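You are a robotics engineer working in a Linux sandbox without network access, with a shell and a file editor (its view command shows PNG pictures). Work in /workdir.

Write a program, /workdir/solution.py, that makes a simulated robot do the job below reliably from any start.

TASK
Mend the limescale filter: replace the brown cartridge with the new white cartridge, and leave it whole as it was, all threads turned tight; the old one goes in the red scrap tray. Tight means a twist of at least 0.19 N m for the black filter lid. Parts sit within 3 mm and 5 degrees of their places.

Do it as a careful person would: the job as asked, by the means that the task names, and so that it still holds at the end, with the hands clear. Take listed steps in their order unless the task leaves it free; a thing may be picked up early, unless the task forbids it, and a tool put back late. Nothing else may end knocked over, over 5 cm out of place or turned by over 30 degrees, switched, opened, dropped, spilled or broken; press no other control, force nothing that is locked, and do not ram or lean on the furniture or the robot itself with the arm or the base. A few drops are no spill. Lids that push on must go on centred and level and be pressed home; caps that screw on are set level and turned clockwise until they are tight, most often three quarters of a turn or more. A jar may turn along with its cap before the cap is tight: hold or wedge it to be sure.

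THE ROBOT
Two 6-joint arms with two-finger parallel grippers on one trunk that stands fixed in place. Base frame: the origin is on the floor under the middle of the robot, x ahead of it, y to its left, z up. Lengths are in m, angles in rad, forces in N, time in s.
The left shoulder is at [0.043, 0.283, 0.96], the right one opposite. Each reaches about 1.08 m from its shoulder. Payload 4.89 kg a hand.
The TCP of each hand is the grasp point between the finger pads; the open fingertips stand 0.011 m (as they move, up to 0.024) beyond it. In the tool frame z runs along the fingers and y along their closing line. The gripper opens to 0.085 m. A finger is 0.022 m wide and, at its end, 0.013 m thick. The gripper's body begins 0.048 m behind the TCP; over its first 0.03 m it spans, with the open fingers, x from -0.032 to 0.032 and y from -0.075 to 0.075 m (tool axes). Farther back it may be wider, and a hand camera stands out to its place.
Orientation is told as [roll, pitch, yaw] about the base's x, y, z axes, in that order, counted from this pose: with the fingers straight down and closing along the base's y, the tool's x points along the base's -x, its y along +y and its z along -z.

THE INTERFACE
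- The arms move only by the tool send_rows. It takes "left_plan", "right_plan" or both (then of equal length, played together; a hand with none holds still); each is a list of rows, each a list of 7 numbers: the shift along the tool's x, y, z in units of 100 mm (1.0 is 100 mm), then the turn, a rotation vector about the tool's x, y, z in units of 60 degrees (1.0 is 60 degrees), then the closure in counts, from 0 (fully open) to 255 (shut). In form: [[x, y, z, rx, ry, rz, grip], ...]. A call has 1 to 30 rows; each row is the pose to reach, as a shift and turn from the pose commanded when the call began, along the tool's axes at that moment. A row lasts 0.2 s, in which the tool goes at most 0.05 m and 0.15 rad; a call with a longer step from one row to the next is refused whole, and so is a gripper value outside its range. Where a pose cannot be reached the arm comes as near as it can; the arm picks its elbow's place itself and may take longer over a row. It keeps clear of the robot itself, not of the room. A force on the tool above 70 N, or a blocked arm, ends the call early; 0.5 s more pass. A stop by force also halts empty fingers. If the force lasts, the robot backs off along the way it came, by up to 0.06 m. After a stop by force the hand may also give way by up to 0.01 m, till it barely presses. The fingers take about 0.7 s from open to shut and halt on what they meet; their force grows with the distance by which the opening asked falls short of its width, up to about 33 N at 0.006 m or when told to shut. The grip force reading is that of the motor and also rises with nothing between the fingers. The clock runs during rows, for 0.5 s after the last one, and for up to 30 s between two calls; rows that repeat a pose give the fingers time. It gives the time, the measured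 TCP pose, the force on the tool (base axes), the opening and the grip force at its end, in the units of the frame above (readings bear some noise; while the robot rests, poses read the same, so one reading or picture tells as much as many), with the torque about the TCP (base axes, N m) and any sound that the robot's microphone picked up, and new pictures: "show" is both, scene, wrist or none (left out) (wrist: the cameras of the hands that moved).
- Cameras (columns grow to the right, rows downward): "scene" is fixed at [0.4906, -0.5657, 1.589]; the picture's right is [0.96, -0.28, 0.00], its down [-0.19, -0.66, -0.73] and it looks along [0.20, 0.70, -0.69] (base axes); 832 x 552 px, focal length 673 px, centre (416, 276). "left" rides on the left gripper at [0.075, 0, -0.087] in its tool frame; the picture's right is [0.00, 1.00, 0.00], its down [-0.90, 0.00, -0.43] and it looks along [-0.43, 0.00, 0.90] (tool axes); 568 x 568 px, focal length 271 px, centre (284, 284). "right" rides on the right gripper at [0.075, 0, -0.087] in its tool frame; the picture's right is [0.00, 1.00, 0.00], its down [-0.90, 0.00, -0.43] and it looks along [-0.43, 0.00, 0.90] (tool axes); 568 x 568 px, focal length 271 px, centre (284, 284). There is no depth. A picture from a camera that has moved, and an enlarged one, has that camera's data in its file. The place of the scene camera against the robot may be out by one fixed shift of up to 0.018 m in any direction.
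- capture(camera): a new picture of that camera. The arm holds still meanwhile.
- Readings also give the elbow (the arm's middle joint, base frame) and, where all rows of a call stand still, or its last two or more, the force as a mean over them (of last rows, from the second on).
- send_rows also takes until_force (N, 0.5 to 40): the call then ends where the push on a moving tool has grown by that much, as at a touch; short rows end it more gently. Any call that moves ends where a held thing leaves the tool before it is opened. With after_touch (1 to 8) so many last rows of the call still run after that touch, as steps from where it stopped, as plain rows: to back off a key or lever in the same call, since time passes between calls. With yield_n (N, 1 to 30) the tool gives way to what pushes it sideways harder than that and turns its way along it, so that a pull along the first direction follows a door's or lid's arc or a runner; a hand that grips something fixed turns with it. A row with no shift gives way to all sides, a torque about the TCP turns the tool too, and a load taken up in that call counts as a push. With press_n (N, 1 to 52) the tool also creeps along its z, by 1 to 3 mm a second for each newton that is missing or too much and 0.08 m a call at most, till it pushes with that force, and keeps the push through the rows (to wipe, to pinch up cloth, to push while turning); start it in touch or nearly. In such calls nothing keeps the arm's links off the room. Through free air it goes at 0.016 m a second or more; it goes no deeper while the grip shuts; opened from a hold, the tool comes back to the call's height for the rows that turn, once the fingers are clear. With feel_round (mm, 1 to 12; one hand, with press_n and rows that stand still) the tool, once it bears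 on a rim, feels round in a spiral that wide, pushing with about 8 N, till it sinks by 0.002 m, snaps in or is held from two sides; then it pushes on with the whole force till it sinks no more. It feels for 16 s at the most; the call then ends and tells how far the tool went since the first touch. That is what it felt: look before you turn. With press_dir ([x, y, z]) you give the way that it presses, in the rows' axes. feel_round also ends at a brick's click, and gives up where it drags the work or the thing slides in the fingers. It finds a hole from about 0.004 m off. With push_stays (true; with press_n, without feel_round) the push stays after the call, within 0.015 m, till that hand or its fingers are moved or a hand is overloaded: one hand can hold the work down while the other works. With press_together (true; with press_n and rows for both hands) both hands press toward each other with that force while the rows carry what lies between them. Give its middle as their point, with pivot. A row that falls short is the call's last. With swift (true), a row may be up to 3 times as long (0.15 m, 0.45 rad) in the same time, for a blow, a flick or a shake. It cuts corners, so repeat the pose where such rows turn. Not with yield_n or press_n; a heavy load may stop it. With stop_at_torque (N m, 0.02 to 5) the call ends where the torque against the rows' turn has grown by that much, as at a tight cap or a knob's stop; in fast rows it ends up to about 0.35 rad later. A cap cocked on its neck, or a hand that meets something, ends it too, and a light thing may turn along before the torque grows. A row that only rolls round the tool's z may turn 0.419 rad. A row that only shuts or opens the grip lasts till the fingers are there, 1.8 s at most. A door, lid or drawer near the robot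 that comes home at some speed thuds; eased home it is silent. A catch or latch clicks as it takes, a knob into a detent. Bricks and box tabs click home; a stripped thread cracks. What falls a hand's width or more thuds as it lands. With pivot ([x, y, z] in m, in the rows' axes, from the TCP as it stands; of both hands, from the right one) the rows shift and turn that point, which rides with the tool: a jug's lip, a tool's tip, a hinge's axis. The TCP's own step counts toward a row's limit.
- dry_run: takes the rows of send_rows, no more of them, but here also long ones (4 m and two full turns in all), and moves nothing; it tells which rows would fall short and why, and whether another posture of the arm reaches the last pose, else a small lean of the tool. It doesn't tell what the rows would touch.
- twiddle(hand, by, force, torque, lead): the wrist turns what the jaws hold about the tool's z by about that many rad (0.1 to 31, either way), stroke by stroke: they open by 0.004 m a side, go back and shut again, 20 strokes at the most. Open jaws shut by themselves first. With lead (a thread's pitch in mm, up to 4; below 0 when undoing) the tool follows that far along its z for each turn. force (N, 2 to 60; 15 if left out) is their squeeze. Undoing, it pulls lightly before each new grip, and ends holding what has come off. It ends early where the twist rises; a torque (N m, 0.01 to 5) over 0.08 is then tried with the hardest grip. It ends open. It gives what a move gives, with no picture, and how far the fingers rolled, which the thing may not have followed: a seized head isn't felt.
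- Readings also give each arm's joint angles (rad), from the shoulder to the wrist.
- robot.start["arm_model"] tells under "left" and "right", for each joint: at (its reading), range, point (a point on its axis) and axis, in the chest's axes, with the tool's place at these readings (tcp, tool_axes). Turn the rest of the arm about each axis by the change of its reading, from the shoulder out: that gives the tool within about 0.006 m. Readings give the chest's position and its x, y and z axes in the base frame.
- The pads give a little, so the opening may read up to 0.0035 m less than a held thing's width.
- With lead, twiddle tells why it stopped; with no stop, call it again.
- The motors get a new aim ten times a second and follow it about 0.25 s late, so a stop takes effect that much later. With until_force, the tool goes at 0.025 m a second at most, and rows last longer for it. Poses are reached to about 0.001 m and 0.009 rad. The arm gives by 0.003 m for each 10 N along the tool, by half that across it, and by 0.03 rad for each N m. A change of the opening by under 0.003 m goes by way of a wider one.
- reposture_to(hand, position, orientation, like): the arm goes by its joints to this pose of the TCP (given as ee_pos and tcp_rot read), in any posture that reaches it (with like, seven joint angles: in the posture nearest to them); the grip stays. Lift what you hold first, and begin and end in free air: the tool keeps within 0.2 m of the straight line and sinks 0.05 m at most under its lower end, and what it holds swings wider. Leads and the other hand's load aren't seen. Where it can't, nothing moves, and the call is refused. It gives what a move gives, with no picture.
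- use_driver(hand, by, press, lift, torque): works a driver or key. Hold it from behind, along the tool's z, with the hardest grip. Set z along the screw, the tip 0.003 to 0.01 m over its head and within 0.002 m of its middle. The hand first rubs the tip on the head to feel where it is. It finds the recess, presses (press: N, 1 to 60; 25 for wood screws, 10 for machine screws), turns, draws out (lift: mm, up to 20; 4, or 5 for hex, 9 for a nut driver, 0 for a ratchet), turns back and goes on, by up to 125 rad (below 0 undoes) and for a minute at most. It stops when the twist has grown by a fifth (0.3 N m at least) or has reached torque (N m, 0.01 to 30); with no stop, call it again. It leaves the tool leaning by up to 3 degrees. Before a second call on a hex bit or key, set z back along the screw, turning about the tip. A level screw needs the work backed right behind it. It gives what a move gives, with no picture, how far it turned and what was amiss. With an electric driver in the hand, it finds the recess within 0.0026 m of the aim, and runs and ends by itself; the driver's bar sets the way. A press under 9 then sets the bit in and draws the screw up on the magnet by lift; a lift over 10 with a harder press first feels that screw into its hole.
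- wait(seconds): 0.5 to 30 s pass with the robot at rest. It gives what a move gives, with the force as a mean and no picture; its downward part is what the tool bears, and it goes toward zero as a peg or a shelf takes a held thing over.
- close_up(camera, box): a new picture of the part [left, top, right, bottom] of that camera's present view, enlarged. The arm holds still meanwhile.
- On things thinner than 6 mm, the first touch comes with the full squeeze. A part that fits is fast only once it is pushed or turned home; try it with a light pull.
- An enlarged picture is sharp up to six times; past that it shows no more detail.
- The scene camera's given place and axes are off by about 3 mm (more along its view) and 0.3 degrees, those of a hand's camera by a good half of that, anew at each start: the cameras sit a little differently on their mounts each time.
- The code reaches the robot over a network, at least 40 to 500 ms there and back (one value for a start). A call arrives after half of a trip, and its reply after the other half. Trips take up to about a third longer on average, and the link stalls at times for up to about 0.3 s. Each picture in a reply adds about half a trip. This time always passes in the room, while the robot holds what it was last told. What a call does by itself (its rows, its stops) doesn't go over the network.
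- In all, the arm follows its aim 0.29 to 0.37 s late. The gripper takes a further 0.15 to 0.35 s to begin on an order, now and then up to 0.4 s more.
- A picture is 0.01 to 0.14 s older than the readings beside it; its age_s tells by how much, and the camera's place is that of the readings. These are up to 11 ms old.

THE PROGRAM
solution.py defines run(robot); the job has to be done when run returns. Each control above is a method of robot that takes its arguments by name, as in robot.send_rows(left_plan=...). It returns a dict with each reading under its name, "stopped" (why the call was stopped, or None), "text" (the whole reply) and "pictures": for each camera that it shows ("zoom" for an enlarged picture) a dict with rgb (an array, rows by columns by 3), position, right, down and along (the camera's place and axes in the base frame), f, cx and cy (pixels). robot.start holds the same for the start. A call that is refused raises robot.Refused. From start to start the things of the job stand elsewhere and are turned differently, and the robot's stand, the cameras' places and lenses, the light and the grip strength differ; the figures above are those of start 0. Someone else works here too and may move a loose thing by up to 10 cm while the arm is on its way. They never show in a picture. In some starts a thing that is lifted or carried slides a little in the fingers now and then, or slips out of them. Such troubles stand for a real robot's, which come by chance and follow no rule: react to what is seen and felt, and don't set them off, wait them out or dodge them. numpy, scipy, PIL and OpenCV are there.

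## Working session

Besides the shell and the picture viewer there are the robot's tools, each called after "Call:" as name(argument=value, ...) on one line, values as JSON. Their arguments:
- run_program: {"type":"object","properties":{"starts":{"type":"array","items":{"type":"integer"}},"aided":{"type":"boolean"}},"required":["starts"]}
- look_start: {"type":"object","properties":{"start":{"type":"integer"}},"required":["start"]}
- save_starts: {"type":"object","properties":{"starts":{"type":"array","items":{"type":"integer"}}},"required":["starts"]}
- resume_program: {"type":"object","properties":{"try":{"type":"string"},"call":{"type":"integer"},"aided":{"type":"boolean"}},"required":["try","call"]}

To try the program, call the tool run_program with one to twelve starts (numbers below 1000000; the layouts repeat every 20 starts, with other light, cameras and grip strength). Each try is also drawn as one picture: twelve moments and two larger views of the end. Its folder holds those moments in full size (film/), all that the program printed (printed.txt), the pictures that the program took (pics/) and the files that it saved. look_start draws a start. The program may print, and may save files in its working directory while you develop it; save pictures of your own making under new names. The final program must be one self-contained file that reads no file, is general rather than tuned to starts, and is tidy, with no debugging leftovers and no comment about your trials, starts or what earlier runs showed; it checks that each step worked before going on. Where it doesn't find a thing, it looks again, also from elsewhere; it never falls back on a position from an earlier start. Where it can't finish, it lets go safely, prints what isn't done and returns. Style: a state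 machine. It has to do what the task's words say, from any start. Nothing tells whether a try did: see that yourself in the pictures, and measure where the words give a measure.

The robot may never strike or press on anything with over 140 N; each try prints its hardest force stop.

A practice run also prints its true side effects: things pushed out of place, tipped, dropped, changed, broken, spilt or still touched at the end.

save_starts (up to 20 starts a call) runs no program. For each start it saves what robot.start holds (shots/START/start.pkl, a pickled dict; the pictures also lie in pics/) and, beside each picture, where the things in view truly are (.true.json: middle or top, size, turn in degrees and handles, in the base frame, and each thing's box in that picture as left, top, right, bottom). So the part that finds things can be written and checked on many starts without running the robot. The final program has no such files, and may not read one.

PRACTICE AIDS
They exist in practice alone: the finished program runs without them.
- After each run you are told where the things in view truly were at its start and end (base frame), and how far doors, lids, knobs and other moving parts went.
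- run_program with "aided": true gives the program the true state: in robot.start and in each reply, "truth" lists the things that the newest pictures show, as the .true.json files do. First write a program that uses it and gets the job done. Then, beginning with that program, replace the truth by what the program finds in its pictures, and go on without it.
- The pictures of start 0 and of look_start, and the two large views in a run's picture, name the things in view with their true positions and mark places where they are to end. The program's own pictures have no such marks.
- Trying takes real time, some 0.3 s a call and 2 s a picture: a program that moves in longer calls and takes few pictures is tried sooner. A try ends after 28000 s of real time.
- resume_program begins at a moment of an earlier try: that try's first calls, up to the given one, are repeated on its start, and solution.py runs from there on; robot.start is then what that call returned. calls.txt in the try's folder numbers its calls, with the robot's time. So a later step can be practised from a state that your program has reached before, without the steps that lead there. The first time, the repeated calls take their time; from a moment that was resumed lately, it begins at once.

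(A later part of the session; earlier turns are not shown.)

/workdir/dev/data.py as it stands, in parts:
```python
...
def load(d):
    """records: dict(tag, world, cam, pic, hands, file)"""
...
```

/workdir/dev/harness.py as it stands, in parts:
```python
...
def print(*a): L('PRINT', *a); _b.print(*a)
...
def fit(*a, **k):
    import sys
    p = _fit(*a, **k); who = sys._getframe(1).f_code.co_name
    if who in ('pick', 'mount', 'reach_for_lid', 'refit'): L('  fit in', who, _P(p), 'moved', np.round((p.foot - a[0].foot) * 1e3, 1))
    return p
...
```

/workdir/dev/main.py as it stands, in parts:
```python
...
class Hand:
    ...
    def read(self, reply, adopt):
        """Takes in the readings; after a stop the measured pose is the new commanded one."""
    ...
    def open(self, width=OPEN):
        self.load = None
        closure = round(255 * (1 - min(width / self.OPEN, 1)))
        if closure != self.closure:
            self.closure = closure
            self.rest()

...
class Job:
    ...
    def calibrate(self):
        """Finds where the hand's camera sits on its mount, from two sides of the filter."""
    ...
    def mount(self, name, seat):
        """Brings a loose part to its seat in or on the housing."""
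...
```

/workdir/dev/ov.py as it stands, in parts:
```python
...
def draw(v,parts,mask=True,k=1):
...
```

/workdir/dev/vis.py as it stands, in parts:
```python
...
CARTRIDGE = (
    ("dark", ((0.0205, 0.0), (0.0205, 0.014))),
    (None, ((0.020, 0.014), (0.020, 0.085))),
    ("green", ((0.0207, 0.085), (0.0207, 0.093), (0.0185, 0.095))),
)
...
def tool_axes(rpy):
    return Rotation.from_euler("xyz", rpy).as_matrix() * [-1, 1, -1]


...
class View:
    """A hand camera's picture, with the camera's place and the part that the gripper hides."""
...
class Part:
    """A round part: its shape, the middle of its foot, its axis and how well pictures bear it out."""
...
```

```bash
cd /workdir; cut -c1-190 runs/008_start4/log.txt | awk '!/^    #/ || /STOP/' | head -150
```

```text
       T [('limes', [0.873, -0.103, 0.887], -70.0, 0), ('white', [0.8, -0.461, 0.891], -133.0, 0), ('black', [0.873, -0.103, 0.942], -70.0, 0), ('red s', [0.827, 0.121, 0.857], -99.0, 0)]
== SURVEY t0
  candidates[white, [view, view], [ 0.8707 -0.1037  0.8404], 0.7] -> [cart foot [ 0.7953 -0.4587  0.8435] tilt 0.05 hd -0.80 sup 0.75 ERR [-3.   0.5 -0. ]]  (1.5s)
  survey[] -> State.GAUGE closed foot [ 0.8707 -0.1037  0.8404] tilt 0.00 hd 0.00 sup 0.79 ERR [-2.3 -0.7  0.4] (3.2s)
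== GAUGE t7
  view_filter[] -> view closed foot [ 0.8716 -0.1036  0.8398] tilt 0.00 hd 0.00 sup 0.88 ERR [-1.4 -0.6 -0.2] (0.7s)
    #10 r t26 n13 g255 [0.8707, -0.104, 0.9911] [-0.002, -0.011, 0.215] F [-1.1, 0.1, 0.4] Mz -0.02 w 0.0001 q [0.346, 0.002]  STOP stopped in row 7 (right hand): the force on the tool chang
  gauge[] -> State.INSPECT 0.8401 (0.7s)
== INSPECT t30
  view_filter[] -> view closed foot [ 0.8719 -0.1036  0.8401] tilt 0.00 hd 0.00 sup 0.87 ERR [-1.1 -0.6  0.1] (1.2s)
  calibrate[] -> None [-0.7717  0.1929 -0.8757] (1.4s)
  view_filter[] -> view closed foot [ 0.8726 -0.1033  0.8401] tilt 0.00 hd 0.00 sup 0.86 ERR [-0.4 -0.3  0.1] (1.0s)
== UNSCREW t44
  fit in reach_for_lid closed foot [ 0.8724 -0.1033  0.8401] tilt 0.00 hd 0.00 sup 0.73 ERR [-0.6 -0.3  0.1] moved [-0.2 -0.   0. ]
       T [('black', [0.873, -0.103, 0.944], -149.0, 0)]
       T [('limes', [0.873, -0.103, 0.888], -70.0, 0), ('black', [0.873, -0.103, 0.946], 132.0, 0)]
       T [('limes', [0.873, -0.103, 0.887], -70.0, 0)]
       T [('limes', [0.873, -0.103, 0.888], -70.0, 0), ('black', [0.874, -0.103, 0.948], 53.0, 0)]
       T [('limes', [0.873, -0.103, 0.887], -70.0, 0), ('black', [0.873, -0.103, 0.948], 53.0, 0)]
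       T [('black', [0.873, -0.103, 0.953], -26.0, 1)]
       T [('black', [0.873, -0.103, 0.983], -26.0, 1)]
       T [('black', [0.875, -0.104, 1.005], -26.0, 1)]
  lift[lid, lid foot [ 0.8738 -0.1046  0.9284] tilt 0.00 hd 0.00 sup 0.00 ERR [ -1.2  -0.6 -51.6]] -> None load [0.0012 0.     0.0446] (0.0s)
  free_spot[] -> [ 0.7526 -0.1793  0.8401]  (0.1s)
  best_release[[ 0.7526 -0.1793  0.8401], 0.0] -> Pose([ 0.7537 -0.1791  0.8849] 0.15 0.00)  (0.0s)
       T [('black', [0.754, -0.18, 1.005], -166.0, 0)]
       T [('black', [0.755, -0.179, 0.939], -166.0, 0)]
       T [('black', [0.753, -0.179, 0.885], -161.0, 0)]
    #43 r t120 n15 g255 [0.754, -0.179, 0.8855] [0.002, 0.003, 0.154] F [-0.2, 0.0, 0.8] Mz -0.03 w 0.0532 q [1.321, -0.003]  STOP stopped in row 12 (right hand): the force on the tool chang
       T [('black', [0.754, -0.179, 0.865], -161.0, 0)]
== INSPECT t127
       T [('brown', [0.873, -0.103, 0.912], -70.0, 0)]
  view_filter[] -> view loaded foot [ 0.8728 -0.1034  0.8401] tilt 0.00 hd 0.00 sup 0.77 ERR [-0.2 -0.4  0.1] (0.7s)
  cartridge_inside[view] -> brown ['cart foot [ 0.8719 -0.1037  0.8669] tilt 0.00 hd 0.00 sup 0.82 ERR [-1.1 -0.7  2.4]'] (0.1s)
== TAKE_OUT t130
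  tray_middle[] -> [0.817  0.1074 0.8441]  (0.0s)
  plan[brown, [0.817  0.1074 0.8441]] -> [right, Pose([ 0.8691 -0.1043  0.9635] 0.22 0.30)]  (0.1s)
  fit in pick cap foot [ 0.8744 -0.1029  0.8649] tilt 0.00 hd 0.00 sup 0.84 ERR [1.4 0.1 0.4] moved [ 2.5  0.8 -2. ]
       T [('brown', [0.873, -0.104, 0.913], -70.0, 1)]
       T [('brown', [0.872, -0.103, 0.943], -70.0, 1)]
       T [('brown', [0.873, -0.103, 1.002], -70.0, 1)]
  lift[brown, cart foot [ 0.8732 -0.1033  0.8659] tilt 0.00 hd 0.00 sup 0.82 ERR [  0.2  -0.3 -88.6]] -> None load [0.0249 0.     0.0939] (0.0s)
  tray_middle[] -> [0.817  0.1074 0.8441]  (0.0s)
  best_release[[0.817  0.1074 0.8441], 0.3] -> Pose([0.8137 0.1057 0.9413] 0.46 0.30)  (0.0s)
       T [('brown', [0.817, 0.109, 1.0], -56.0, 1)]
  tray_middle[] -> [0.8254 0.1197 0.8441]  (0.0s)
       T [('brown', [0.817, 0.107, 0.91], -56.0, 1)]
    #59 r t161 n15 g255 [0.8142, 0.1053, 0.9422] [0.004, -0.299, 0.459] F [-0.3, -0.4, 0.4] Mz 0.01 w 0.0405 q [0.717, 0.002]  STOP stopped in row 12 (right hand): the force on the tool chan
       T [('brown', [0.817, 0.108, 0.892], -56.0, 1)]
       T [('brown', [0.817, 0.108, 0.891], -56.0, 0)]
== SCRAP_OLD t166
  view_filter[] -> view empty foot [ 0.8706 -0.1027  0.8401] tilt 0.00 hd 0.00 sup 0.78 ERR [-2.4  0.3  0.1] (0.9s)
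  calibrate[] -> None [-0.4589  0.2903  3.0735] (1.1s)
  fit in refit cart foot [0.8166 0.1083 0.8445] tilt 0.00 hd 0.00 sup 0.98 ERR [-0.4  0.3  1. ] moved [-0.5  0.9  0.3]
  examine[brown] -> [cart foot [0.8166 0.1083 0.8445] tilt 0.00 hd 0.00 sup 0.98 ERR [-0.4  0.3  1. ], view]  (1.1s)
== INSPECT t189
  view_filter[] -> view empty foot [ 0.8728 -0.1033  0.8401] tilt 0.00 hd 0.00 sup 0.77 ERR [-0.2 -0.3  0.1] (1.2s)
  cartridge_inside[view] -> None [] (0.1s)
== INSERT_NEW t192
  fit in refit cart foot [ 0.7986 -0.4612  0.8459] tilt 0.00 hd 0.00 sup 0.67 ERR [-1.4 -0.2  2.4] moved [ 1.6 -0.7  2.5]
  examine[white] -> [cart foot [ 0.7986 -0.4612  0.8459] tilt 0.00 hd 0.00 sup 0.67 ERR [-1.4 -0.2  2.4], view]  (0.1s)
  plan[white, [ 0.8728 -0.1033  0.8651]] -> [right, Pose([ 0.7976 -0.461   0.9429] -0.24 0.10)]  (0.2s)
  fit in pick cart foot [ 0.7996 -0.4611  0.8453] tilt 0.00 hd 0.00 sup 0.65 ERR [-0.4 -0.1  1.8] moved [ 1.1  0.1 -0.7]
       T [('white', [0.8, -0.461, 0.892], -133.0, 0)]
       T [('white', [0.798, -0.461, 0.921], -133.0, 0)]
       T [('white', [0.797, -0.461, 1.001], -133.0, 0)]
  lift[white, cart foot [ 0.7991 -0.4611  0.8456] tilt 0.00 hd 0.00 sup 0.67 ERR [   2.1   -0.1 -107.9]] -> None load [0.0099 0.     0.0994] (0.0s)
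  best_release[[ 0.8728 -0.1033  0.8651], 0.1] -> Pose([ 0.8728 -0.1033  0.965 ] 0.22 0.10)  (0.0s)
       T [('white', [0.872, -0.102, 0.999], -106.0, 0)]
  fit in mount body foot [ 0.8729 -0.1037  0.8401] tilt 0.00 hd 0.00 sup 0.66 ERR [-0.1 -0.7  0.1] moved [ 0.2 -0.4  0. ]
       T [('white', [0.873, -0.103, 0.93], -106.0, 0)]
    #86 r t232 n15 g255 [0.8723, -0.1031, 0.9665] [-0.002, -0.098, 0.222] F [-0.3, -0.4, 0.3] Mz -0.01 w 0.0404 q [0.639, -0.003]  STOP stopped in row 11 (right hand): the force on the tool 
       T [('white', [0.873, -0.103, 0.913], -106.0, 0)]
       T [('white', [0.873, -0.103, 0.912], -106.0, 0)]
== INSPECT t238
  view_filter[] -> view loaded foot [ 0.8727 -0.1032  0.8401] tilt 0.00 hd 0.00 sup 0.72 ERR [-0.3 -0.2  0.1] (0.8s)
  cartridge_inside[view] -> white ['cart foot [ 0.8724 -0.1032  0.8656] tilt 0.00 hd 0.00 sup 0.74 ERR [-0.6 -0.2  1.1]'] (0.1s)
== FIT_LID t241
  fit in refit lid foot [ 0.7523 -0.1792  0.8419] tilt 0.00 hd 0.00 sup 0.85 ERR [-1.7 -0.2  1.9] moved [-0.3  0.1  1.6]
  examine[lid] -> [lid foot [ 0.7523 -0.1792  0.8419] tilt 0.00 hd 0.00 sup 0.85 ERR [-1.7 -0.2  1.9], view]  (0.1s)
  plan[lid, [ 0.8727 -0.1032  0.9251]] -> [right, Pose([ 0.7513 -0.1794  0.8869] 0.15 0.10)]  (0.2s)
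  fit in pick lid foot [ 0.7524 -0.1796  0.8414] tilt 0.00 hd 0.00 sup 0.86 ERR [-1.6 -0.6  1.4] moved [ 0.1 -0.4 -0.5]
       T [('black', [0.754, -0.178, 0.865], -161.0, 0)]
       T [('black', [0.754, -0.178, 0.895], -161.0, 0)]
       T [('black', [0.754, -0.179, 1.002], -161.0, 0)]
  lift[lid, lid foot [ 0.7524 -0.1794  0.8417] tilt 0.00 hd 0.00 sup 0.85 ERR [  -1.6   -0.4 -135.3]] -> None load [ 0.0041 -0.      0.0454] (0.0s)
  best_release[[ 0.8727 -0.1032  0.9251], 0.1] -> Pose([ 0.8723 -0.1033  0.9707] 0.22 0.10)  (0.0s)
       T [('black', [0.874, -0.103, 1.001], -157.0, 0)]
  fit in mount body foot [ 0.8728 -0.1034  0.8401] tilt 0.00 hd 0.00 sup 0.59 ERR [-0.2 -0.4  0.1] moved [ 0.1 -0.2  0. ]
       T [('black', [0.875, -0.104, 0.969], -157.0, 0)]
    #105 r t276 n15 g255 [0.8717, -0.1033, 0.9722] [0.003, -0.099, 0.214] F [-4.4, 1.4, 0.4] Mz -0.05 w 0.0531 q [0.632, 0.002]  STOP stopped in row 10 (right hand): the force on the tool ch
       T [('limes', [0.874, -0.103, 0.887], -70.0, 0), ('black', [0.874, -0.103, 0.95], -157.0, 0)]
== INSPECT t282
  view_filter[] -> view loose foot [ 0.873  -0.1033  0.8401] tilt 0.00 hd 0.00 sup 0.86 ERR [-1.  -0.3  0.1] (0.8s)
== TIGHTEN t285
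  fit in reach_for_lid loose foot [ 0.8736 -0.1034  0.8401] tilt 0.00 hd 0.00 sup 0.72 ERR [-0.4 -0.4  0.1] moved [ 0.6 -0.1  0. ]
       T [('black', [0.874, -0.103, 0.948], -67.0, 0)]
       T [('black', [0.874, -0.103, 0.946], 23.0, 0)]
       T [('black', [0.874, -0.103, 0.944], 114.0, 0)]
    #128 r t348 n28 g255 [0.8741, -0.1016, 0.9636] [-0.002, 0.004, -1.925] F [1.3, 0.6, 0.8] Mz -0.23 w 0.054 q [0.386, 2.142]  STOP stopped in row 26 (right hand): the torque grew by the am
       T [('black', [0.874, -0.103, 0.942], -144.0, 0)]
== INSPECT t359
  view_filter[] -> view closed foot [ 0.8731 -0.1032  0.8401] tilt 0.00 hd 0.00 sup 0.85 ERR [-0.9 -0.2  0.1] (0.9s)
PRINT The filter has its new cartridge, its lid is tight and the old cartridge is in the red tray.
```

```bash
cd /workdir; awk '/== INSERT_NEW/{f=1} /== FIT_LID/{f=0} f' runs/008_start18/log.txt | cut -c1-200 | head -75
```

```text
== INSERT_NEW t174
    #68 l t179 n15 g0 [0.498, 0.4192, 1.1507] [0.005, -0.003, 0.005] F [-0.39, 0.31, -0.27] Mz -0.02 w 0.085 q [1.714, -0.302]  
    #69 r t183 n17 g0 [0.8234, 0.0537, 1.024] [-0.002, -0.133, 0.41] F [-0.06, 0.03, 0.36] Mz 0.02 w 0.0852 q [0.244, -0.003]  
    #70 r t184 n1 g0 [0.8234, 0.0535, 1.0242] [-0.002, -0.133, 0.41] F [-0.07, 0.08, 0.09] Mz 0.02 w 0.0852 q [0.244, -0.003] PIC 
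  view_filter[] -> view empty foot [0.8221 0.0513 0.84  ] tilt 0.00 hd 0.00 sup 0.83 ERR [-0.9 -1.7  0. ] (0.6s)
    #71 r t188 n10 g0 [0.823, 0.0538, 1.0243] [0.089, 0.101, -2.035] F [-0.02, 0.07, -0.03] Mz 0.01 w 0.0852 q [0.251, 2.445]  
    #72 r t189 n1 g0 [0.823, 0.0538, 1.0243] [0.089, 0.101, -2.033] F [0.28, -0.03, -0.22] Mz 0.01 w 0.0852 q [0.251, 2.445] PIC 
    #73 r t192 n10 g0 [0.8223, 0.0537, 1.0247] [-0.002, -0.134, 0.408] F [0.02, 0.11, -0.07] Mz -0.02 w 0.0852 q [0.262, -0.002]  
  calibrate[] -> None [-1.0969  1.4938  2.5515] (0.8s)
    #74 r t195 n10 g0 [0.8237, -0.1945, 1.0261] [-0.002, -0.002, 0.12] F [-0.15, -0.42, 0.11] Mz -0.03 w 0.0852 q [0.813, -0.002]  
    #75 r t196 n1 g0 [0.8237, -0.1943, 1.0261] [-0.002, -0.004, 0.12] F [0.05, 0.01, -0.05] Mz -0.01 w 0.0852 q [0.813, -0.002] PIC 
  fit in refit cart foot [ 0.821  -0.1958  0.8447] tilt 0.00 hd 0.00 sup 0.64 ERR [0.  0.2 1.2] moved [-2.5 -0.1  5.2]
  examine[white] -> [cart foot [ 0.821  -0.1958  0.8447] tilt 0.00 hd 0.00 sup 0.64 ERR [0.  0.2 1.2], view]  (0.9s)
  plan[white, [0.8221 0.0513 0.865 ]] -> [right, Pose([ 0.819  -0.196   0.9415] 0.12 0.20)]  (0.2s)
    #76 r t198 n5 g0 [0.8191, -0.1953, 1.0255] [-0.004, -0.206, 0.12] F [0.14, -0.11, 0.06] Mz 0.02 w 0.0852 q [1.117, -0.002]  
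    #77 r t200 n1 g48 [0.8191, -0.1953, 1.0256] [-0.004, -0.206, 0.12] F [0.08, 0.13, -0.06] Mz 0.01 w 0.0691 q [1.117, -0.002]  
    #78 r t205 n21 g48 [0.8191, -0.1965, 0.9423] [-0.004, -0.206, 0.12] F [-0.35, 0.34, 0.32] Mz 0.0 w 0.0691 q [1.25, -0.003]  
    #79 r t206 n1 g48 [0.8191, -0.1964, 0.9423] [-0.004, -0.206, 0.12] F [0.08, -0.19, 0.09] Mz -0.01 w 0.0691 q [1.25, -0.003] PIC 
  fit in pick cart foot [ 0.8215 -0.1955  0.8452] tilt 0.00 hd 0.00 sup 0.72 ERR [0.5 0.5 1.7] moved [0.5 0.2 0.5]
    #80 r t209 n1 g255 [0.8191, -0.1964, 0.9424] [-0.004, -0.206, 0.12] F [-0.18, 0.02, 0.07] Mz -0.01 w 0.0403 q [1.25, -0.003]  
    #81 r t212 n12 g255 [0.8196, -0.1959, 0.972] [-0.004, -0.206, 0.12] F [0.12, -0.23, -0.62] Mz 0.01 w 0.0403 q [1.206, -0.003]  
       T [('white', [0.822, -0.196, 0.921], -42.0, 0)]
    #82 r t214 n7 g255 [0.8184, -0.1954, 1.0532] [-0.004, -0.206, 0.12] F [-0.01, -0.35, -0.46] Mz -0.01 w 0.0403 q [1.065, -0.002]  
       T [('white', [0.819, -0.195, 1.001], -39.0, 1)]
  lift[white, cart foot [ 0.8213 -0.1956  0.8449] tilt 0.00 hd 0.00 sup 0.64 ERR [   2.3   -0.6 -108.6]] -> None load [0.0178 0.     0.0958] (0.0s)
  best_release[[0.8221 0.0513 0.865 ], 0.2] -> Pose([0.8203 0.0505 0.9626] 0.40 0.20)  (0.0s)
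    #83 r t217 n9 g255 [0.8217, 0.0504, 1.0528] [-0.007, -0.208, 0.41] F [-0.02, 0.11, -0.32] Mz -0.01 w 0.0403 q [0.41, -0.005]  
       T [('white', [0.821, 0.05, 0.998], -22.0, 3)]
    #84 r t218 n1 g255 [0.8217, 0.0503, 1.053] [-0.007, -0.208, 0.41] F [-0.16, -0.19, -0.54] Mz 0.0 w 0.0403 q [0.41, -0.005] PIC 
       T [('white', [0.821, 0.05, 0.999], -22.0, 3)]
  fit in mount body foot [0.8238 0.0533 0.84  ] tilt 0.00 hd 0.00 sup 0.60 ERR [0.8 0.3 0. ] moved [1.7 2.  0. ]
    #85 r t220 n18 g255 [0.8205, 0.0508, 1.0372] [-0.007, -0.21, 0.41] F [0.8, 0.0, 0.5] Mz -0.04 w 0.0403 q [0.487, -0.005]  STOP stopped in row 6 (right hand): the force on the tool changed by as mu
       T [('white', [0.82, 0.05, 0.983], -22.0, 3)]
PRINT INSERT_NEW: the white cartridge didn't come to rest where it should
== RECOVER t220
  free_spot[] -> [ 0.7781 -0.3687  0.84  ]  (0.1s)
  best_release[[ 0.7781 -0.3687  0.84  ], 0.21] -> Pose([ 0.7757 -0.3685  0.9375] -0.12 0.21)  (0.0s)
    #86 r t222 n4 g255 [0.8211, 0.0501, 1.0511] [0.0, -0.199, 0.408] F [-0.1, -0.16, -0.19] Mz 0.05 w 0.0403 q [0.4, -0.007]  
       T [('white', [0.82, 0.05, 0.997], -22.0, 2)]
    #87 r t226 n13 g255 [0.7735, -0.3679, 1.0509] [0.003, -0.202, -0.113] F [-0.16, -0.25, -0.84] Mz -0.03 w 0.0403 q [1.36, -0.003]  
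       T [('white', [0.772, -0.367, 0.997], -52.0, 2)]
    #88 r t229 n12 g255 [0.7749, -0.368, 0.9954] [0.003, -0.202, -0.113] F [0.7, 0.6, -0.5] Mz 0.0 w 0.0403 q [1.45, -0.003]  
       T [('white', [0.774, -0.368, 0.941], -52.0, 2)]
    #89 r t232 n11 g255 [0.7736, -0.3685, 0.9569] [0.003, -0.202, -0.113] F [-0.3, -0.02, -0.59] Mz 0.0 w 0.0403 q [1.51, -0.005]  
       T [('white', [0.772, -0.368, 0.903], -52.0, 2)]
    #90 r t235 n15 g255 [0.7737, -0.368, 0.9423] [0.003, -0.202, -0.113] F [-0.1, 0.2, 1.4] Mz 0.03 w 0.0403 q [1.527, -0.003]  STOP stopped in row 10 (right hand): the force on the tool changed by as
       T [('white', [0.772, -0.367, 0.888], -52.0, 2)]
    #91 r t237 n1 g50 [0.7736, -0.368, 0.9423] [0.003, -0.202, -0.113] F [-0.08, -0.15, 0.1] Mz 0.0 w 0.0681 q [1.527, -0.003]  
       T [('white', [0.773, -0.367, 0.887], -52.0, 0)]
    #92 r t239 n7 g50 [0.7734, -0.3683, 1.0254] [-0.002, -0.197, -0.12] F [-0.28, 0.11, 0.12] Mz 0.01 w 0.0681 q [1.4, 0.005]  
    #93 r t240 n1 g0 [0.7734, -0.3682, 1.0254] [-0.009, -0.202, -0.119] F [-0.09, -0.07, 0.28] Mz 0.02 w 0.0853 q [1.405, 0.007]  
== INSPECT t240
    #94 r t244 n13 g0 [0.8232, 0.0514, 1.0221] [-0.007, -0.12, 0.398] F [-0.48, -0.02, 0.16] Mz -0.02 w 0.0853 q [0.208, 0.009]  
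    #95 r t245 n1 g0 [0.8233, 0.0513, 1.0223] [-0.007, -0.12, 0.398] F [-0.03, 0.02, -0.1] Mz -0.02 w 0.0853 q [0.209, 0.009] PIC 
  view_filter[] -> view empty foot [0.8235 0.0535 0.84  ] tilt 0.00 hd 0.00 sup 0.82 ERR [0.5 0.5 0. ] (0.5s)
  cartridge_inside[view] -> None [] (0.1s)
== INSERT_NEW t245
    #96 r t249 n13 g0 [0.7777, -0.3701, 1.0258] [-0.002, 0.002, -0.119] F [0.02, -0.31, -0.06] Mz -0.01 w 0.0853 q [1.171, 0.002]  
    #97 r t250 n1 g0 [0.7777, -0.3699, 1.0257] [-0.002, 0.002, -0.119] F [-0.14, -0.08, 0.06] Mz 0.0 w 0.0853 q [1.171, 0.002] PIC 
  fit in refit cart foot [ 0.7723 -0.367   0.8434] tilt 0.00 hd 0.00 sup 0.63 ERR [-0.7 -0.   3.9] moved [-5.7  1.7  3.3]
  examine[white] -> [cart foot [ 0.7723 -0.367   0.8434] tilt 0.00 hd 0.00 sup 0.63 ERR [-0.7 -0.   3.9], view]  (0.1s)
  plan[white, [0.8235 0.0535 0.865 ]] -> [right, Pose([ 0.7704 -0.3668  0.9402] -0.11 0.20)]  (0.1s)
    #98 r t253 n5 g0 [0.7703, -0.3673, 1.0256] [-0.007, -0.197, -0.119] F [0.26, 0.02, 0.21] Mz 0.03 w 0.0853 q [1.41, 0.007]  
    #99 r t254 n1 g48 [0.7703, -0.3673, 1.0256] [-0.007, -0.197, -0.119] F [0.17, 0.37, -0.09] Mz -0.01 w 0.0694 q [1.41, 0.007]  
    #100 r t260 n21 g48 [0.7704, -0.3676, 0.9399] [-0.007, -0.197, -0.119] F [-0.04, 0.06, 0.01] Mz 0.01 w 0.0694 q [1.534, 0.007]  
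    #101 r t261 n1 g48 [0.7704, -0.3676, 0.94] [-0.007, -0.197, -0.119] F [-0.12, -0.15, -0.23] Mz 0.02 w 0.0694 q [1.534, 0.007] PIC 
  fit in pick cart foot [ 0.7731 -0.367   0.8417] tilt 0.00 hd 0.00 sup 0.67 ERR [ 0.1 -0.   2.2] moved [ 0.7  0.  -1.7]
    #102 r t263 n1 g255 [0.7704, -0.3675, 0.94] [-0.007, -0.197, -0.119] F [0.05, -0.08, 0.09] Mz -0.02 w 0.0403 q [1.534, 0.007]  
       T [('white', [0.773, -0.368, 0.888], -52.0, 0)]
    #103 r t266 n12 g255 [0.7707, -0.3673, 0.9701] [-0.007, -0.197, -0.119] F [-0.31, -0.04, -0.6] Mz 0.0 w 0.0403 q [1.494, 0.007]  
       T [('white', [0.774, -0.368, 0.918], -52.0, 0)]
    #104 r t268 n7 g255 [0.7698, -0.3662, 1.0513] [-0.007, -0.197, -0.119] F [-0.26, -0.01, -0.44] Mz 0.02 w 0.0403 q [1.365, 0.009]  
       T [('white', [0.773, -0.367, 0.999], -52.0, 0)]
  lift[white, cart foot [ 0.7727 -0.367   0.8426] tilt 0.00 hd 0.00 sup 0.63 ERR [  -0.3   -0.  -108.9]] -> None load [0.0169 0.     0.096 ] (0.0s)
  best_release[[0.8235 0.0535 0.865 ], 0.2] -> Pose([0.8213 0.0526 0.9625] 0.41 0.20)  (0.0s)
```

```bash
cd /workdir; grep -n "PRINT\|fit in mount\|lift\[" runs/008_start18/log.txt | cut -c1-170; grep -A3 "fit in mount" runs/008_start18/log.txt | grep "T \[" ; grep -B2 "fit in mount" runs/008_start18/log.txt | grep "T \[\|PIC" | cut -c1-120; ls runs/008_start18/pics | grep png | tr '\n' ' '; head -5 runs/008_start18/calls.txt
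```

```text
59:  lift[lid, lid foot [0.8228 0.0528 0.9286] tilt 0.00 hd 0.00 sup 0.00 ERR [ -0.2  -1.2 -50.4]] -> None load [ 0.0011 -0.      0.0439] (0.0s)
95:  lift[brown, cart foot [0.8226 0.0531 0.866 ] tilt 0.00 hd 0.00 sup 0.92 ERR [  0.6   2.1 -86.5]] -> None load [0.0011 0.     0.0978] (0.0s)
144:  lift[white, cart foot [ 0.8213 -0.1956  0.8449] tilt 0.00 hd 0.00 sup 0.64 ERR [   2.3   -0.6 -108.6]] -> None load [0.0178 0.     0.0958] (0.0s)
150:  fit in mount body foot [0.8238 0.0533 0.84  ] tilt 0.00 hd 0.00 sup 0.60 ERR [0.8 0.3 0. ] moved [1.7 2.  0. ]
153:PRINT INSERT_NEW: the white cartridge didn't come to rest where it should
193:  lift[white, cart foot [ 0.7727 -0.367   0.8426] tilt 0.00 hd 0.00 sup 0.63 ERR [  -0.3   -0.  -108.9]] -> None load [0.0169 0.     0.096 ] (0.0s)
198:  fit in mount body foot [0.8239 0.0534 0.84  ] tilt 0.00 hd 0.00 sup 0.64 ERR [0.9 0.4 0. ] moved [ 0.4 -0.1  0. ]
201:PRINT INSERT_NEW: the white cartridge didn't come to rest where it should
241:  lift[white, cart foot [ 0.7601 -0.3595  0.8424] tilt 0.00 hd 0.00 sup 0.64 ERR [  -1.9   -0.5 -109.1]] -> None load [ 0.0172 -0.      0.0964] (0.0s)
246:  fit in mount body foot [0.8239 0.0537 0.84  ] tilt 0.00 hd 0.00 sup 0.61 ERR [0.9 0.7 0. ] moved [0.8 0.2 0. ]
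279:  lift[lid, lid foot [ 0.7458 -0.0671  0.8412] tilt 0.00 hd 0.00 sup 0.89 ERR [  -1.2   -2.1 -135.8]] -> None load [ 0.0002 -0.      0.0444] (0.0s)
284:  fit in mount body foot [0.8232 0.0534 0.84  ] tilt 0.00 hd 0.00 sup 0.48 ERR [0.2 0.4 0. ] moved [-1.1 -0.2  0. ]
332:PRINT The filter has its new cartridge, its lid is tight and the old cartridge is in the red tray.
       T [('white', [0.82, 0.05, 0.983], -22.0, 3)]
       T [('white', [0.825, 0.054, 0.982], -22.0, 1)]
       T [('white', [0.824, 0.053, 0.93], -21.0, 1)]
       T [('black', [0.826, 0.055, 0.969], -151.0, 0)]
    #84 r t218 n1 g255 [0.8217, 0.0503, 1.053] [-0.007, -0.208, 0.41] F [-0.16, -0.19, -0.54] Mz 0.0 w 0.0403 q [0.41, -
       T [('white', [0.821, 0.05, 0.999], -22.0, 3)]
       T [('white', [0.825, 0.055, 0.995], -22.0, 1)]
    #106 r t273 n1 g255 [0.8222, 0.0529, 1.0498] [-0.007, -0.197, 0.403] F [-0.11, 0.08, -0.5] Mz 0.0 w 0.0403 q [0.372,
       T [('white', [0.824, 0.052, 0.997], -21.0, 0)]
    #128 r t328 n1 g255 [0.8208, 0.0512, 1.0501] [-0.002, -0.196, 0.405] F [0.33, 0.19, -0.63] Mz 0.0 w 0.0404 q [0.394,
       T [('black', [0.825, 0.055, 1.004], -151.0, 0)]
    #148 l t380 n1 g255 [0.8241, 0.0555, 1.0249] [0.004, 0.0, -0.283] F [-0.29, 0.13, -0.77] Mz 0.0 w 0.0528 q [0.44, 0.
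000_left.png 000_right.png 000_scene.png 002_right.png 005_left.png 009_left.png 019_left.png 021_left.png 025_left.png 031_left.png 068_left.png 073_left.png 079_left.png 088_left.png 090_left.png 094_right.png 096_right.png 100_right.png 105_right.png 111_right.png 124_right.png 126_right.png 131_right.png 137_right.png 149_right.png 152_right.png 156_right.png 162_right.png 170_right.png 172_right.png 179_left.png 185_left.png 192_left.png 197_left.png 224_left.png 1 2.3 s send_rows
2 3.4 s send_rows
3 5.7 s send_rows
4 6.8 s send_rows
5 11.9 s send_rows
```

```bash
cd /workdir; python3 - <<'E'
from PIL import Image
import numpy as np
fs=['runs/008_start18/pics/%s.png'%n for n in ('105_right','111_right','131_right','137_right','162_right','185_left')]
ims=[Image.open(f).convert('RGB').crop((194,150,374,420)).resize((540,810),Image.BICUBIC) for f in fs]
W=Image.new('RGB',(540*3,810*2))
for i,m in enumerate(ims): W.paste(m,(540*(i%3),810*(i//3)))
W.resize((1296,1296)).save('view/a.png')
E
sed -n 194,200p runs/008_start18/log.txt | cut -c1-200;  sed -n 246,254p runs/008_start18/log.txt | cut -c1-200; sed -n 284,332p runs/008_start18/log.txt | cut -c1-170
```

```text
  best_release[[0.8235 0.0535 0.865 ], 0.2] -> Pose([0.8213 0.0526 0.9625] 0.41 0.20)  (0.0s)
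    #105 r t272 n13 g255 [0.8222, 0.053, 1.0497] [-0.007, -0.197, 0.403] F [-0.23, 0.42, -0.27] Mz -0.02 w 0.0403 q [0.372, 0.005]  
       T [('white', [0.825, 0.055, 0.995], -22.0, 1)]
    #106 r t273 n1 g255 [0.8222, 0.0529, 1.0498] [-0.007, -0.197, 0.403] F [-0.11, 0.08, -0.5] Mz 0.0 w 0.0403 q [0.372, 0.005] PIC 
  fit in mount body foot [0.8239 0.0534 0.84  ] tilt 0.00 hd 0.00 sup 0.64 ERR [0.9 0.4 0. ] moved [ 0.4 -0.1  0. ]
    #107 r t275 n18 g255 [0.8227, 0.0522, 1.0373] [-0.007, -0.199, 0.403] F [0.3, 0.1, 1.1] Mz 0.02 w 0.0403 q [0.431, 0.003]  STOP stopped in row 6 (right hand): the force on the tool changed by as m
       T [('white', [0.825, 0.054, 0.982], -22.0, 1)]
  fit in mount body foot [0.8239 0.0537 0.84  ] tilt 0.00 hd 0.00 sup 0.61 ERR [0.9 0.7 0. ] moved [0.8 0.2 0. ]
    #129 r t333 n18 g255 [0.8211, 0.0517, 0.9828] [-0.002, -0.196, 0.405] F [-0.13, 0.32, -0.55] Mz -0.03 w 0.0404 q [0.62, 0.0]  
       T [('white', [0.824, 0.053, 0.93], -21.0, 1)]
    #130 r t336 n15 g255 [0.8218, 0.0528, 0.9663] [0.0, -0.197, 0.405] F [-0.2, 0.6, 0.5] Mz 0.04 w 0.0404 q [0.649, 0.002]  STOP stopped in row 10 (right hand): the force on the tool changed by as mu
       T [('white', [0.824, 0.053, 0.913], -21.0, 0)]
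    #131 r t337 n1 g50 [0.8218, 0.0528, 0.9663] [-0.002, -0.196, 0.405] F [0.21, -0.08, 0.12] Mz 0.01 w 0.068 q [0.648, 0.002]  
       T [('white', [0.824, 0.053, 0.912], -21.0, 0)]
    #132 r t340 n6 g50 [0.8226, 0.052, 1.026] [-0.002, -0.196, 0.405] F [-0.19, 0.1, 0.14] Mz -0.03 w 0.068 q [0.478, 0.0]  
    #133 r t341 n1 g0 [0.8225, 0.052, 1.026] [-0.002, -0.196, 0.405] F [-0.09, -0.14, 0.18] Mz 0.03 w 0.0849 q [0.478, 0.0]  
  fit in mount body foot [0.8232 0.0534 0.84  ] tilt 0.00 hd 0.00 sup 0.48 ERR [0.2 0.4 0. ] moved [-1.1 -0.2  0. ]
    #149 l t384 n11 g255 [0.8251, 0.0549, 0.9894] [0.004, 0.0, -0.283] F [0.22, -0.21, -0.37] Mz -0.01 w 0.0528 q [0.557, 0.003]  
       T [('black', [0.826, 0.055, 0.969], -151.0, 0)]
    #150 l t386 n15 g255 [0.8226, 0.0533, 0.9704] [0.003, 0.004, -0.285] F [-6.1, -1.9, -2.1] Mz 0.05 w 0.0528 q [0.614, 0.007]  STOP stopped in row 10 (left hand): the f
       T [('black', [0.823, 0.053, 0.95], -151.0, 0)]
    #151 l t389 n1 g13 [0.8225, 0.0533, 0.9704] [0.003, 0.005, -0.285] F [-0.26, -0.43, 0.02] Mz -0.05 w 0.0811 q [0.614, 0.005]  
    #152 l t391 n6 g13 [0.824, 0.0554, 1.0252] [0.003, 0.002, -0.285] F [-0.1, -0.02, -0.15] Mz 0.02 w 0.0811 q [0.435, 0.003]  
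    #153 l t392 n1 g0 [0.8245, 0.0556, 1.0253] [0.003, 0.002, -0.285] F [-0.12, 0.07, 0.16] Mz -0.02 w 0.0848 q [0.431, 0.003]  
== INSPECT t392
    #154 l t394 n3 g0 [0.8259, 0.0553, 1.0253] [0.003, 0.002, -0.285] F [-0.22, 0.24, 0.1] Mz -0.01 w 0.0848 q [0.415, 0.003]  
    #155 l t395 n1 g0 [0.8259, 0.0553, 1.0253] [0.003, 0.002, -0.285] F [0.02, -0.08, -0.1] Mz -0.01 w 0.0848 q [0.415, 0.003] PIC 
  view_filter[] -> view loose foot [0.8231 0.0533 0.84  ] tilt 0.00 hd 0.00 sup 0.74 ERR [0.1 0.3 0. ] (0.7s)
== TIGHTEN t395
    #156 l t397 n3 g0 [0.8248, 0.0546, 1.0253] [0.003, 0.002, -0.285] F [0.31, 0.06, 0.46] Mz -0.01 w 0.0848 q [0.422, 0.003]  
    #157 l t400 n10 g0 [0.8253, 0.0542, 1.0253] [-0.005, 0.0, 2.06] F [-0.03, 0.13, 0.1] Mz -0.03 w 0.0848 q [0.433, 2.347]  
    #158 l t404 n15 g0 [0.8255, 0.0548, 0.9706] [-0.005, 0.0, 2.06] F [0.19, 0.01, -0.02] Mz 0.0 w 0.0848 q [0.614, 2.347]  
    #159 l t405 n1 g0 [0.8255, 0.0548, 0.9706] [-0.005, 0.0, 2.06] F [-0.1, 0.06, 0.09] Mz 0.03 w 0.0848 q [0.614, 2.347] PIC 
  fit in reach_for_lid loose foot [0.8238 0.0529 0.84  ] tilt 0.00 hd 0.00 sup 0.61 ERR [ 0.8 -0.1  0. ] moved [ 0.8 -0.4  0. ]
    #160 l t408 n1 g255 [0.8233, 0.0527, 0.9718] [0.0, 0.0, 2.065] F [-5.21, -1.48, 1.48] Mz -0.02 w 0.0542 q [0.613, 2.354]  
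    #161 l t415 n28 g255 [0.8235, 0.0533, 0.9699] [-0.001, 0.002, -2.637] F [-4.05, -1.28, 3.99] Mz 0.04 w 0.0542 q [0.618, -2.347]  
       T [('black', [0.823, 0.053, 0.948], -59.0, 0)]
    #162 l t416 n1 g40 [0.8235, 0.0533, 0.9699] [-0.001, 0.002, -2.637] F [0.02, -0.23, 0.07] Mz 0.0 w 0.0722 q [0.618, -2.347]  
    #163 l t420 n15 g40 [0.8253, 0.0546, 0.9714] [-0.005, 0.002, 2.065] F [0.24, 0.06, -0.14] Mz 0.0 w 0.0722 q [0.616, 2.351]  
    #164 l t423 n1 g255 [0.8235, 0.0529, 0.9725] [0.0, 0.003, 2.059] F [-4.01, -2.9, 1.44] Mz 0.05 w 0.0542 q [0.618, 2.349]  
    #165 l t430 n28 g255 [0.8235, 0.0534, 0.9707] [-0.002, 0.0, -2.637] F [-7.17, -2.05, 5.41] Mz 0.02 w 0.0542 q [0.613, -2.349]  
       T [('black', [0.823, 0.053, 0.946], 33.0, 0)]
    #166 l t432 n1 g40 [0.8235, 0.0534, 0.9707] [-0.002, 0.0, -2.637] F [-0.24, -0.09, 0.03] Mz 0.0 w 0.0721 q [0.614, -2.347]  
    #167 l t436 n15 g40 [0.8244, 0.0543, 0.9714] [-0.007, -0.002, 2.066] F [0.13, 0.04, -0.13] Mz 0.02 w 0.0721 q [0.62, 2.354]  
    #168 l t438 n1 g255 [0.823, 0.0534, 0.972] [-0.004, -0.002, 2.065] F [-4.62, -1.13, 0.38] Mz 0.01 w 0.0536 q [0.618, 2.354]  
    #169 l t445 n28 g255 [0.8234, 0.053, 0.9699] [-0.005, -0.002, -2.637] F [-5.85, -3.43, 2.29] Mz 0.03 w 0.0536 q [0.609, -2.349]  
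       T [('black', [0.823, 0.053, 0.944], 124.0, 0)]
    #170 l t447 n1 g40 [0.8233, 0.0529, 0.9699] [-0.005, -0.002, -2.639] F [-0.21, -0.01, -0.04] Mz -0.02 w 0.0721 q [0.609, -2.347]  
    #171 l t451 n15 g40 [0.8254, 0.0552, 0.9712] [-0.007, 0.001, 2.061] F [-0.02, -0.19, 0.04] Mz 0.02 w 0.0721 q [0.62, 2.349]  
    #172 l t453 n1 g255 [0.8233, 0.0533, 0.9723] [-0.002, 0.002, 2.058] F [-5.29, -1.65, 1.63] Mz 0.04 w 0.0536 q [0.618, 2.347]  
    #173 l t460 n28 g255 [0.8233, 0.0531, 0.9703] [-0.002, 0.0, -2.529] F [-1.0, -0.2, -0.6] Mz -0.2 w 0.0536 q [0.616, -2.239]  STOP stopped in row 27 (left hand): the t
       T [('black', [0.823, 0.053, 0.942], -138.0, 0)]
    #174 l t461 n3 g255 [0.8233, 0.0531, 0.9703] [-0.002, 0.0, -2.546] F [-2.84, -0.62, 0.02] Mz 0.26 w 0.0536 q [0.616, -2.257]  
    #175 l t463 n3 g255 [0.8233, 0.0531, 0.9703] [0.0, 0.0, -2.583] F [-0.61, -0.32, 0.09] Mz 0.26 w 0.0536 q [0.618, -2.293]  
    #176 l t464 n3 g255 [0.8233, 0.0531, 0.9703] [0.0, 0.0, -2.621] F [-0.1, 0.22, -0.1] Mz 0.29 w 0.0536 q [0.618, -2.332]  
    #177 l t466 n3 g255 [0.8233, 0.0531, 0.9702] [-0.002, 0.0, -2.665] F [-2.32, 2.22, 0.18] Mz 0.35 w 0.0536 q [0.616, -2.375]  
    #178 l t467 n1 g40 [0.8237, 0.0522, 0.9701] [-0.002, 0.0, -2.674] F [-0.92, 0.9, -0.27] Mz 0.0 w 0.0716 q [0.609, -2.384]  
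    #179 l t469 n6 g40 [0.8236, 0.0527, 1.0253] [0.0, 0.0, -2.674] F [-0.13, -0.05, 0.35] Mz 0.0 w 0.0716 q [0.426, -2.384]  
    #180 l t471 n1 g0 [0.8236, 0.0527, 1.0252] [-0.002, 0.0, -2.674] F [0.0, -0.24, 0.0] Mz 0.0 w 0.0853 q [0.426, -2.384]  
== INSPECT t471
    #181 l t473 n16 g0 [0.8236, 0.0522, 1.0242] [-0.002, -0.002, 2.931] F [-0.2, -0.5, -0.4] Mz 0.01 w 0.0853 q [0.431, -3.061]  
    #182 l t474 n16 g0 [0.8234, 0.0514, 1.0242] [-0.002, -0.002, 2.932] F [0.5, 0.4, -0.2] Mz 0.02 w 0.0853 q [0.428, -3.06]  
    #183 l t475 n1 g0 [0.8234, 0.0516, 1.0244] [-0.002, 0.0, 2.932] F [0.15, -0.03, 0.29] Mz 0.01 w 0.0853 q [0.428, -3.06] PIC 
  view_filter[] -> view closed foot [0.8233 0.0539 0.84  ] tilt 0.00 hd 0.00 sup 0.81 ERR [0.3 0.9 0. ] (0.7s)
PRINT The filter has its new cartridge, its lid is tight and the old cartridge is in the red tray.
```

View /workdir/view/a.png

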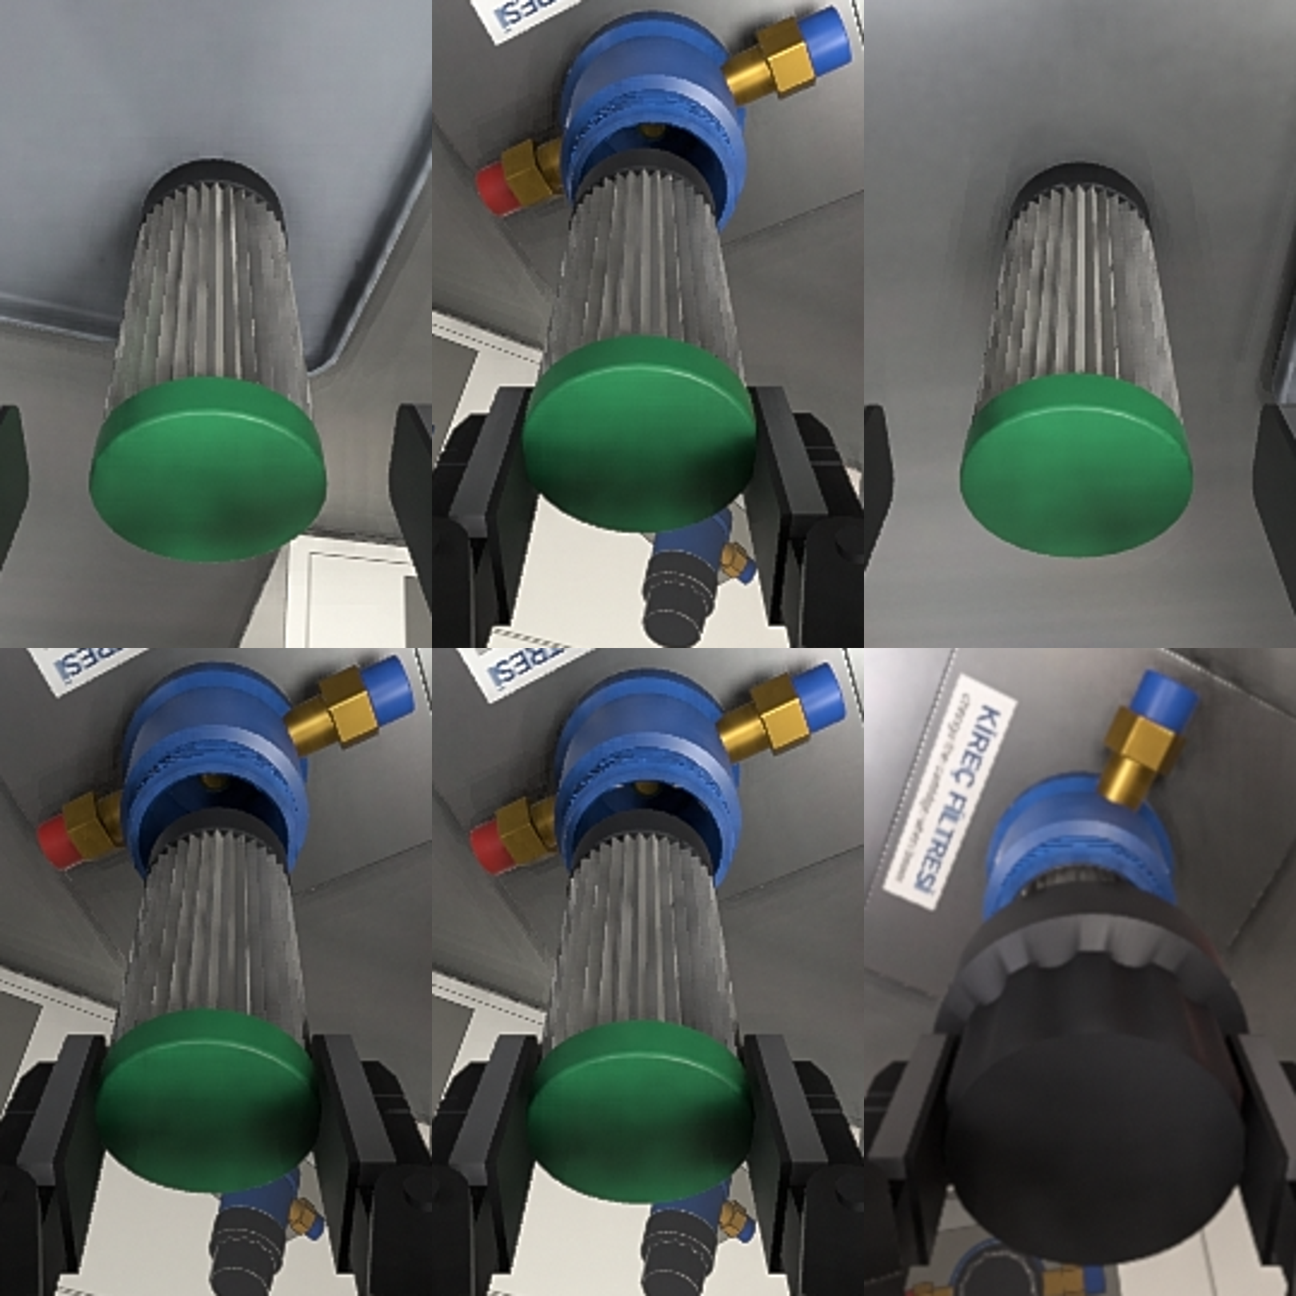

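```bash
cd /workdir; cat > dev/lv.py <<'E'
"""views of a harness run, rebuilt from log.txt and pics"""
import re,glob,json,ast,numpy as np
from PIL import Image
def views(V,d):
    fs=[f for f in sorted(glob.glob(d+'/pics/*.png')) if not f.split('/')[-1].startswith('000')]
    L=open(d+'/log.txt').read().split('\n'); W={}; out=[]; mount={'l':np.zeros(3),'r':np.zeros(3)}; st=''; h='r'
    for i,l in enumerate(L):
        if l.startswith('=='): st=l.split()[1]
        if l.startswith('       T'):
            for n,c,y,t in ast.literal_eval(l[9:]): W[n]=(np.array(c),y,t)
        if l.startswith('  calibrate['): mount[h]=np.array(re.search(r'None \[(.*?)\]',l).group(1).split(),float)/1e3
        m=re.match(r'    #(\d+) (\w) t\d+ n\d+ g(\d+) (\[.*?\]) (\[.*?\]) .* w ([\d.e-]+) ',l)
        if m: h=m.group(2)
        if m and ' PIC' in l:
            if L[i+1].startswith('       T'):
                for n,c,y,t in ast.literal_eval(L[i+1][9:]): W[n]=(np.array(c),y,t)
            f=fs[len(out)]; p=json.load(open(f[:-4]+'.json')); p['rgb']=np.array(Image.open(f).convert('RGB'))
            tcp=np.array(json.loads(m.group(4))); ax=V.tool_axes(json.loads(m.group(5)))
            v=V.View(p,tcp,ax,float(m.group(6)),np.array([0.075,0,-0.087])+mount[h])
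            nxt=[x for x in L[i+1:i+4] if not x.startswith('       T')][0]
            out.append(dict(view=v,file=f,state=st,call=int(m.group(1)),hand=h,grip=int(m.group(3)),tcp=tcp,axes=ax,W=dict(W),next=nxt,w=float(m.group(6))))
    return out
E
cat > dev/t7.py <<'E'
import sys,glob; sys.path.insert(0,'dev')
import numpy as np, vis as V, lv; from ov import draw; from PIL import Image
np.set_printoptions(precision=1,suppress=True,linewidth=200)
C2=(V.CARTRIDGE[0],("light",((0.0192,0.014),(0.0192,0.016))),(None,((0.02,0.017),(0.02,0.085))),V.CARTRIDGE[2])
ims=[]
for d in sorted(glob.glob(sys.argv[1])):
    for r in lv.views(V,d):
        if r['state'] in('INSERT_NEW','FIT_LID') and ('fit in mount' in r['next'] or 'fit in pick' in r['next']):
            n='white' if r['state']=='INSERT_NEW' else 'black'; c,y,t=r['W'][n]; o=[]
            for s in ((V.CARTRIDGE,C2) if n=='white' else (V.LID,)):
                g=V.Part(s,c-V.UP*s[-1][1][-1][1]/2+[0.001,0,0.002],V.UP); p=V.fit(g,[r['view']],0.002,0.003,0.03,10)
                o.append('%.2f mid %s ax %s foot %s'%(p.support,(p.middle-c)*1e3,np.degrees(p.axis[:2]),(p.foot-c)[:2]*1e3))
            print(d[-7:],r['call'],n,'held' if r['grip']==255 else 'free','tilt',t,' | '.join(o))
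            if r['grip']==255: ims.append(draw(r['view'],[p],True,3)[450:1260,582:1122])
W=np.vstack([np.hstack((ims+[ims[0]*0]*9)[i:i+3]) for i in (0,3)]); Image.fromarray(W).resize((1296,1296)).save('view/a.png')
E
python3 dev/t7.py 'runs/008*'
```

```text
start18 79 white free tilt 0 0.74 mid [0.5 0.5 1.4] ax [ 0.7 -0.2] foot [-0.1  0.6] | 0.76 mid [-0.2  0.2  1.9] ax [1.  0.1] foot [-1.1  0.1]
start18 84 white held tilt 3 0.72 mid [-4.6 -1.3  2. ] ax [1.9 0.3] foot [-6.2 -1.5] | 0.52 mid [-1.8 -0.6  1.2] ax [-0.8  0.2] foot [-1.1 -0.7]
start18 101 white free tilt 0 0.73 mid [0.1 0.1 1.6] ax [ 1.1 -0.2] foot [-0.8  0.3] | 0.77 mid [0.3 0.1 1.6] ax [ 1.  -0.3] foot [-0.5  0.4]
start18 106 white held tilt 1 0.48 mid [-1.3 -0.5  0.1] ax [2.6 0.2] foot [-3.5 -0.7] | 0.55 mid [-2.4 -0.8  1.9] ax [1.3 0.3] foot [-3.5 -1. ]
start18 123 white free tilt 0 0.70 mid [0.3 0.5 0.9] ax [ 0.7 -0.5] foot [-0.3  0.9] | 0.73 mid [0.1 0.5 1.1] ax [ 0.8 -0.4] foot [-0.6  0.9]
start18 128 white held tilt 0 0.48 mid [ 1.6  0.6 -0.3] ax [-0.3  1. ] foot [ 1.9 -0.1] | 0.59 mid [-1.7  0.1  1.4] ax [1.8 1.2] foot [-3.2 -0.9]
start18 143 black free tilt 0 0.94 mid [-0.7 -0.2 -0.4] ax [-0.5 -0.1] foot [-0.5 -0.2]
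start18 148 black held tilt 0 0.54 mid [-0.8 -0.5 -1.1] ax [-0.9 -0.1] foot [-0.4 -0.4]
_start4 79 white free tilt 0 0.70 mid [-0.8 -0.1  1.3] ax [ 1.4 -0. ] foot [-2.  -0.1] | 0.74 mid [-0.9 -0.   1.4] ax [ 1.3 -0.2] foot [-2.   0.1]
_start4 84 white held tilt 0 0.67 mid [-3.7 -0.9  2.5] ax [3.8 1.8] foot [-6.9 -2.4] | 0.51 mid [-1.6  0.1  1.5] ax [2.4 0.5] foot [-3.6 -0.4]
_start4 98 black free tilt 0 0.86 mid [-1.  -0.2  0.8] ax [-0.4 -0.1] foot [-0.8 -0.2]
_start4 103 black held tilt 0 0.59 mid [ 0.1  0.4 -0.1] ax [-0.9  0.2] foot [0.5 0.3]
```

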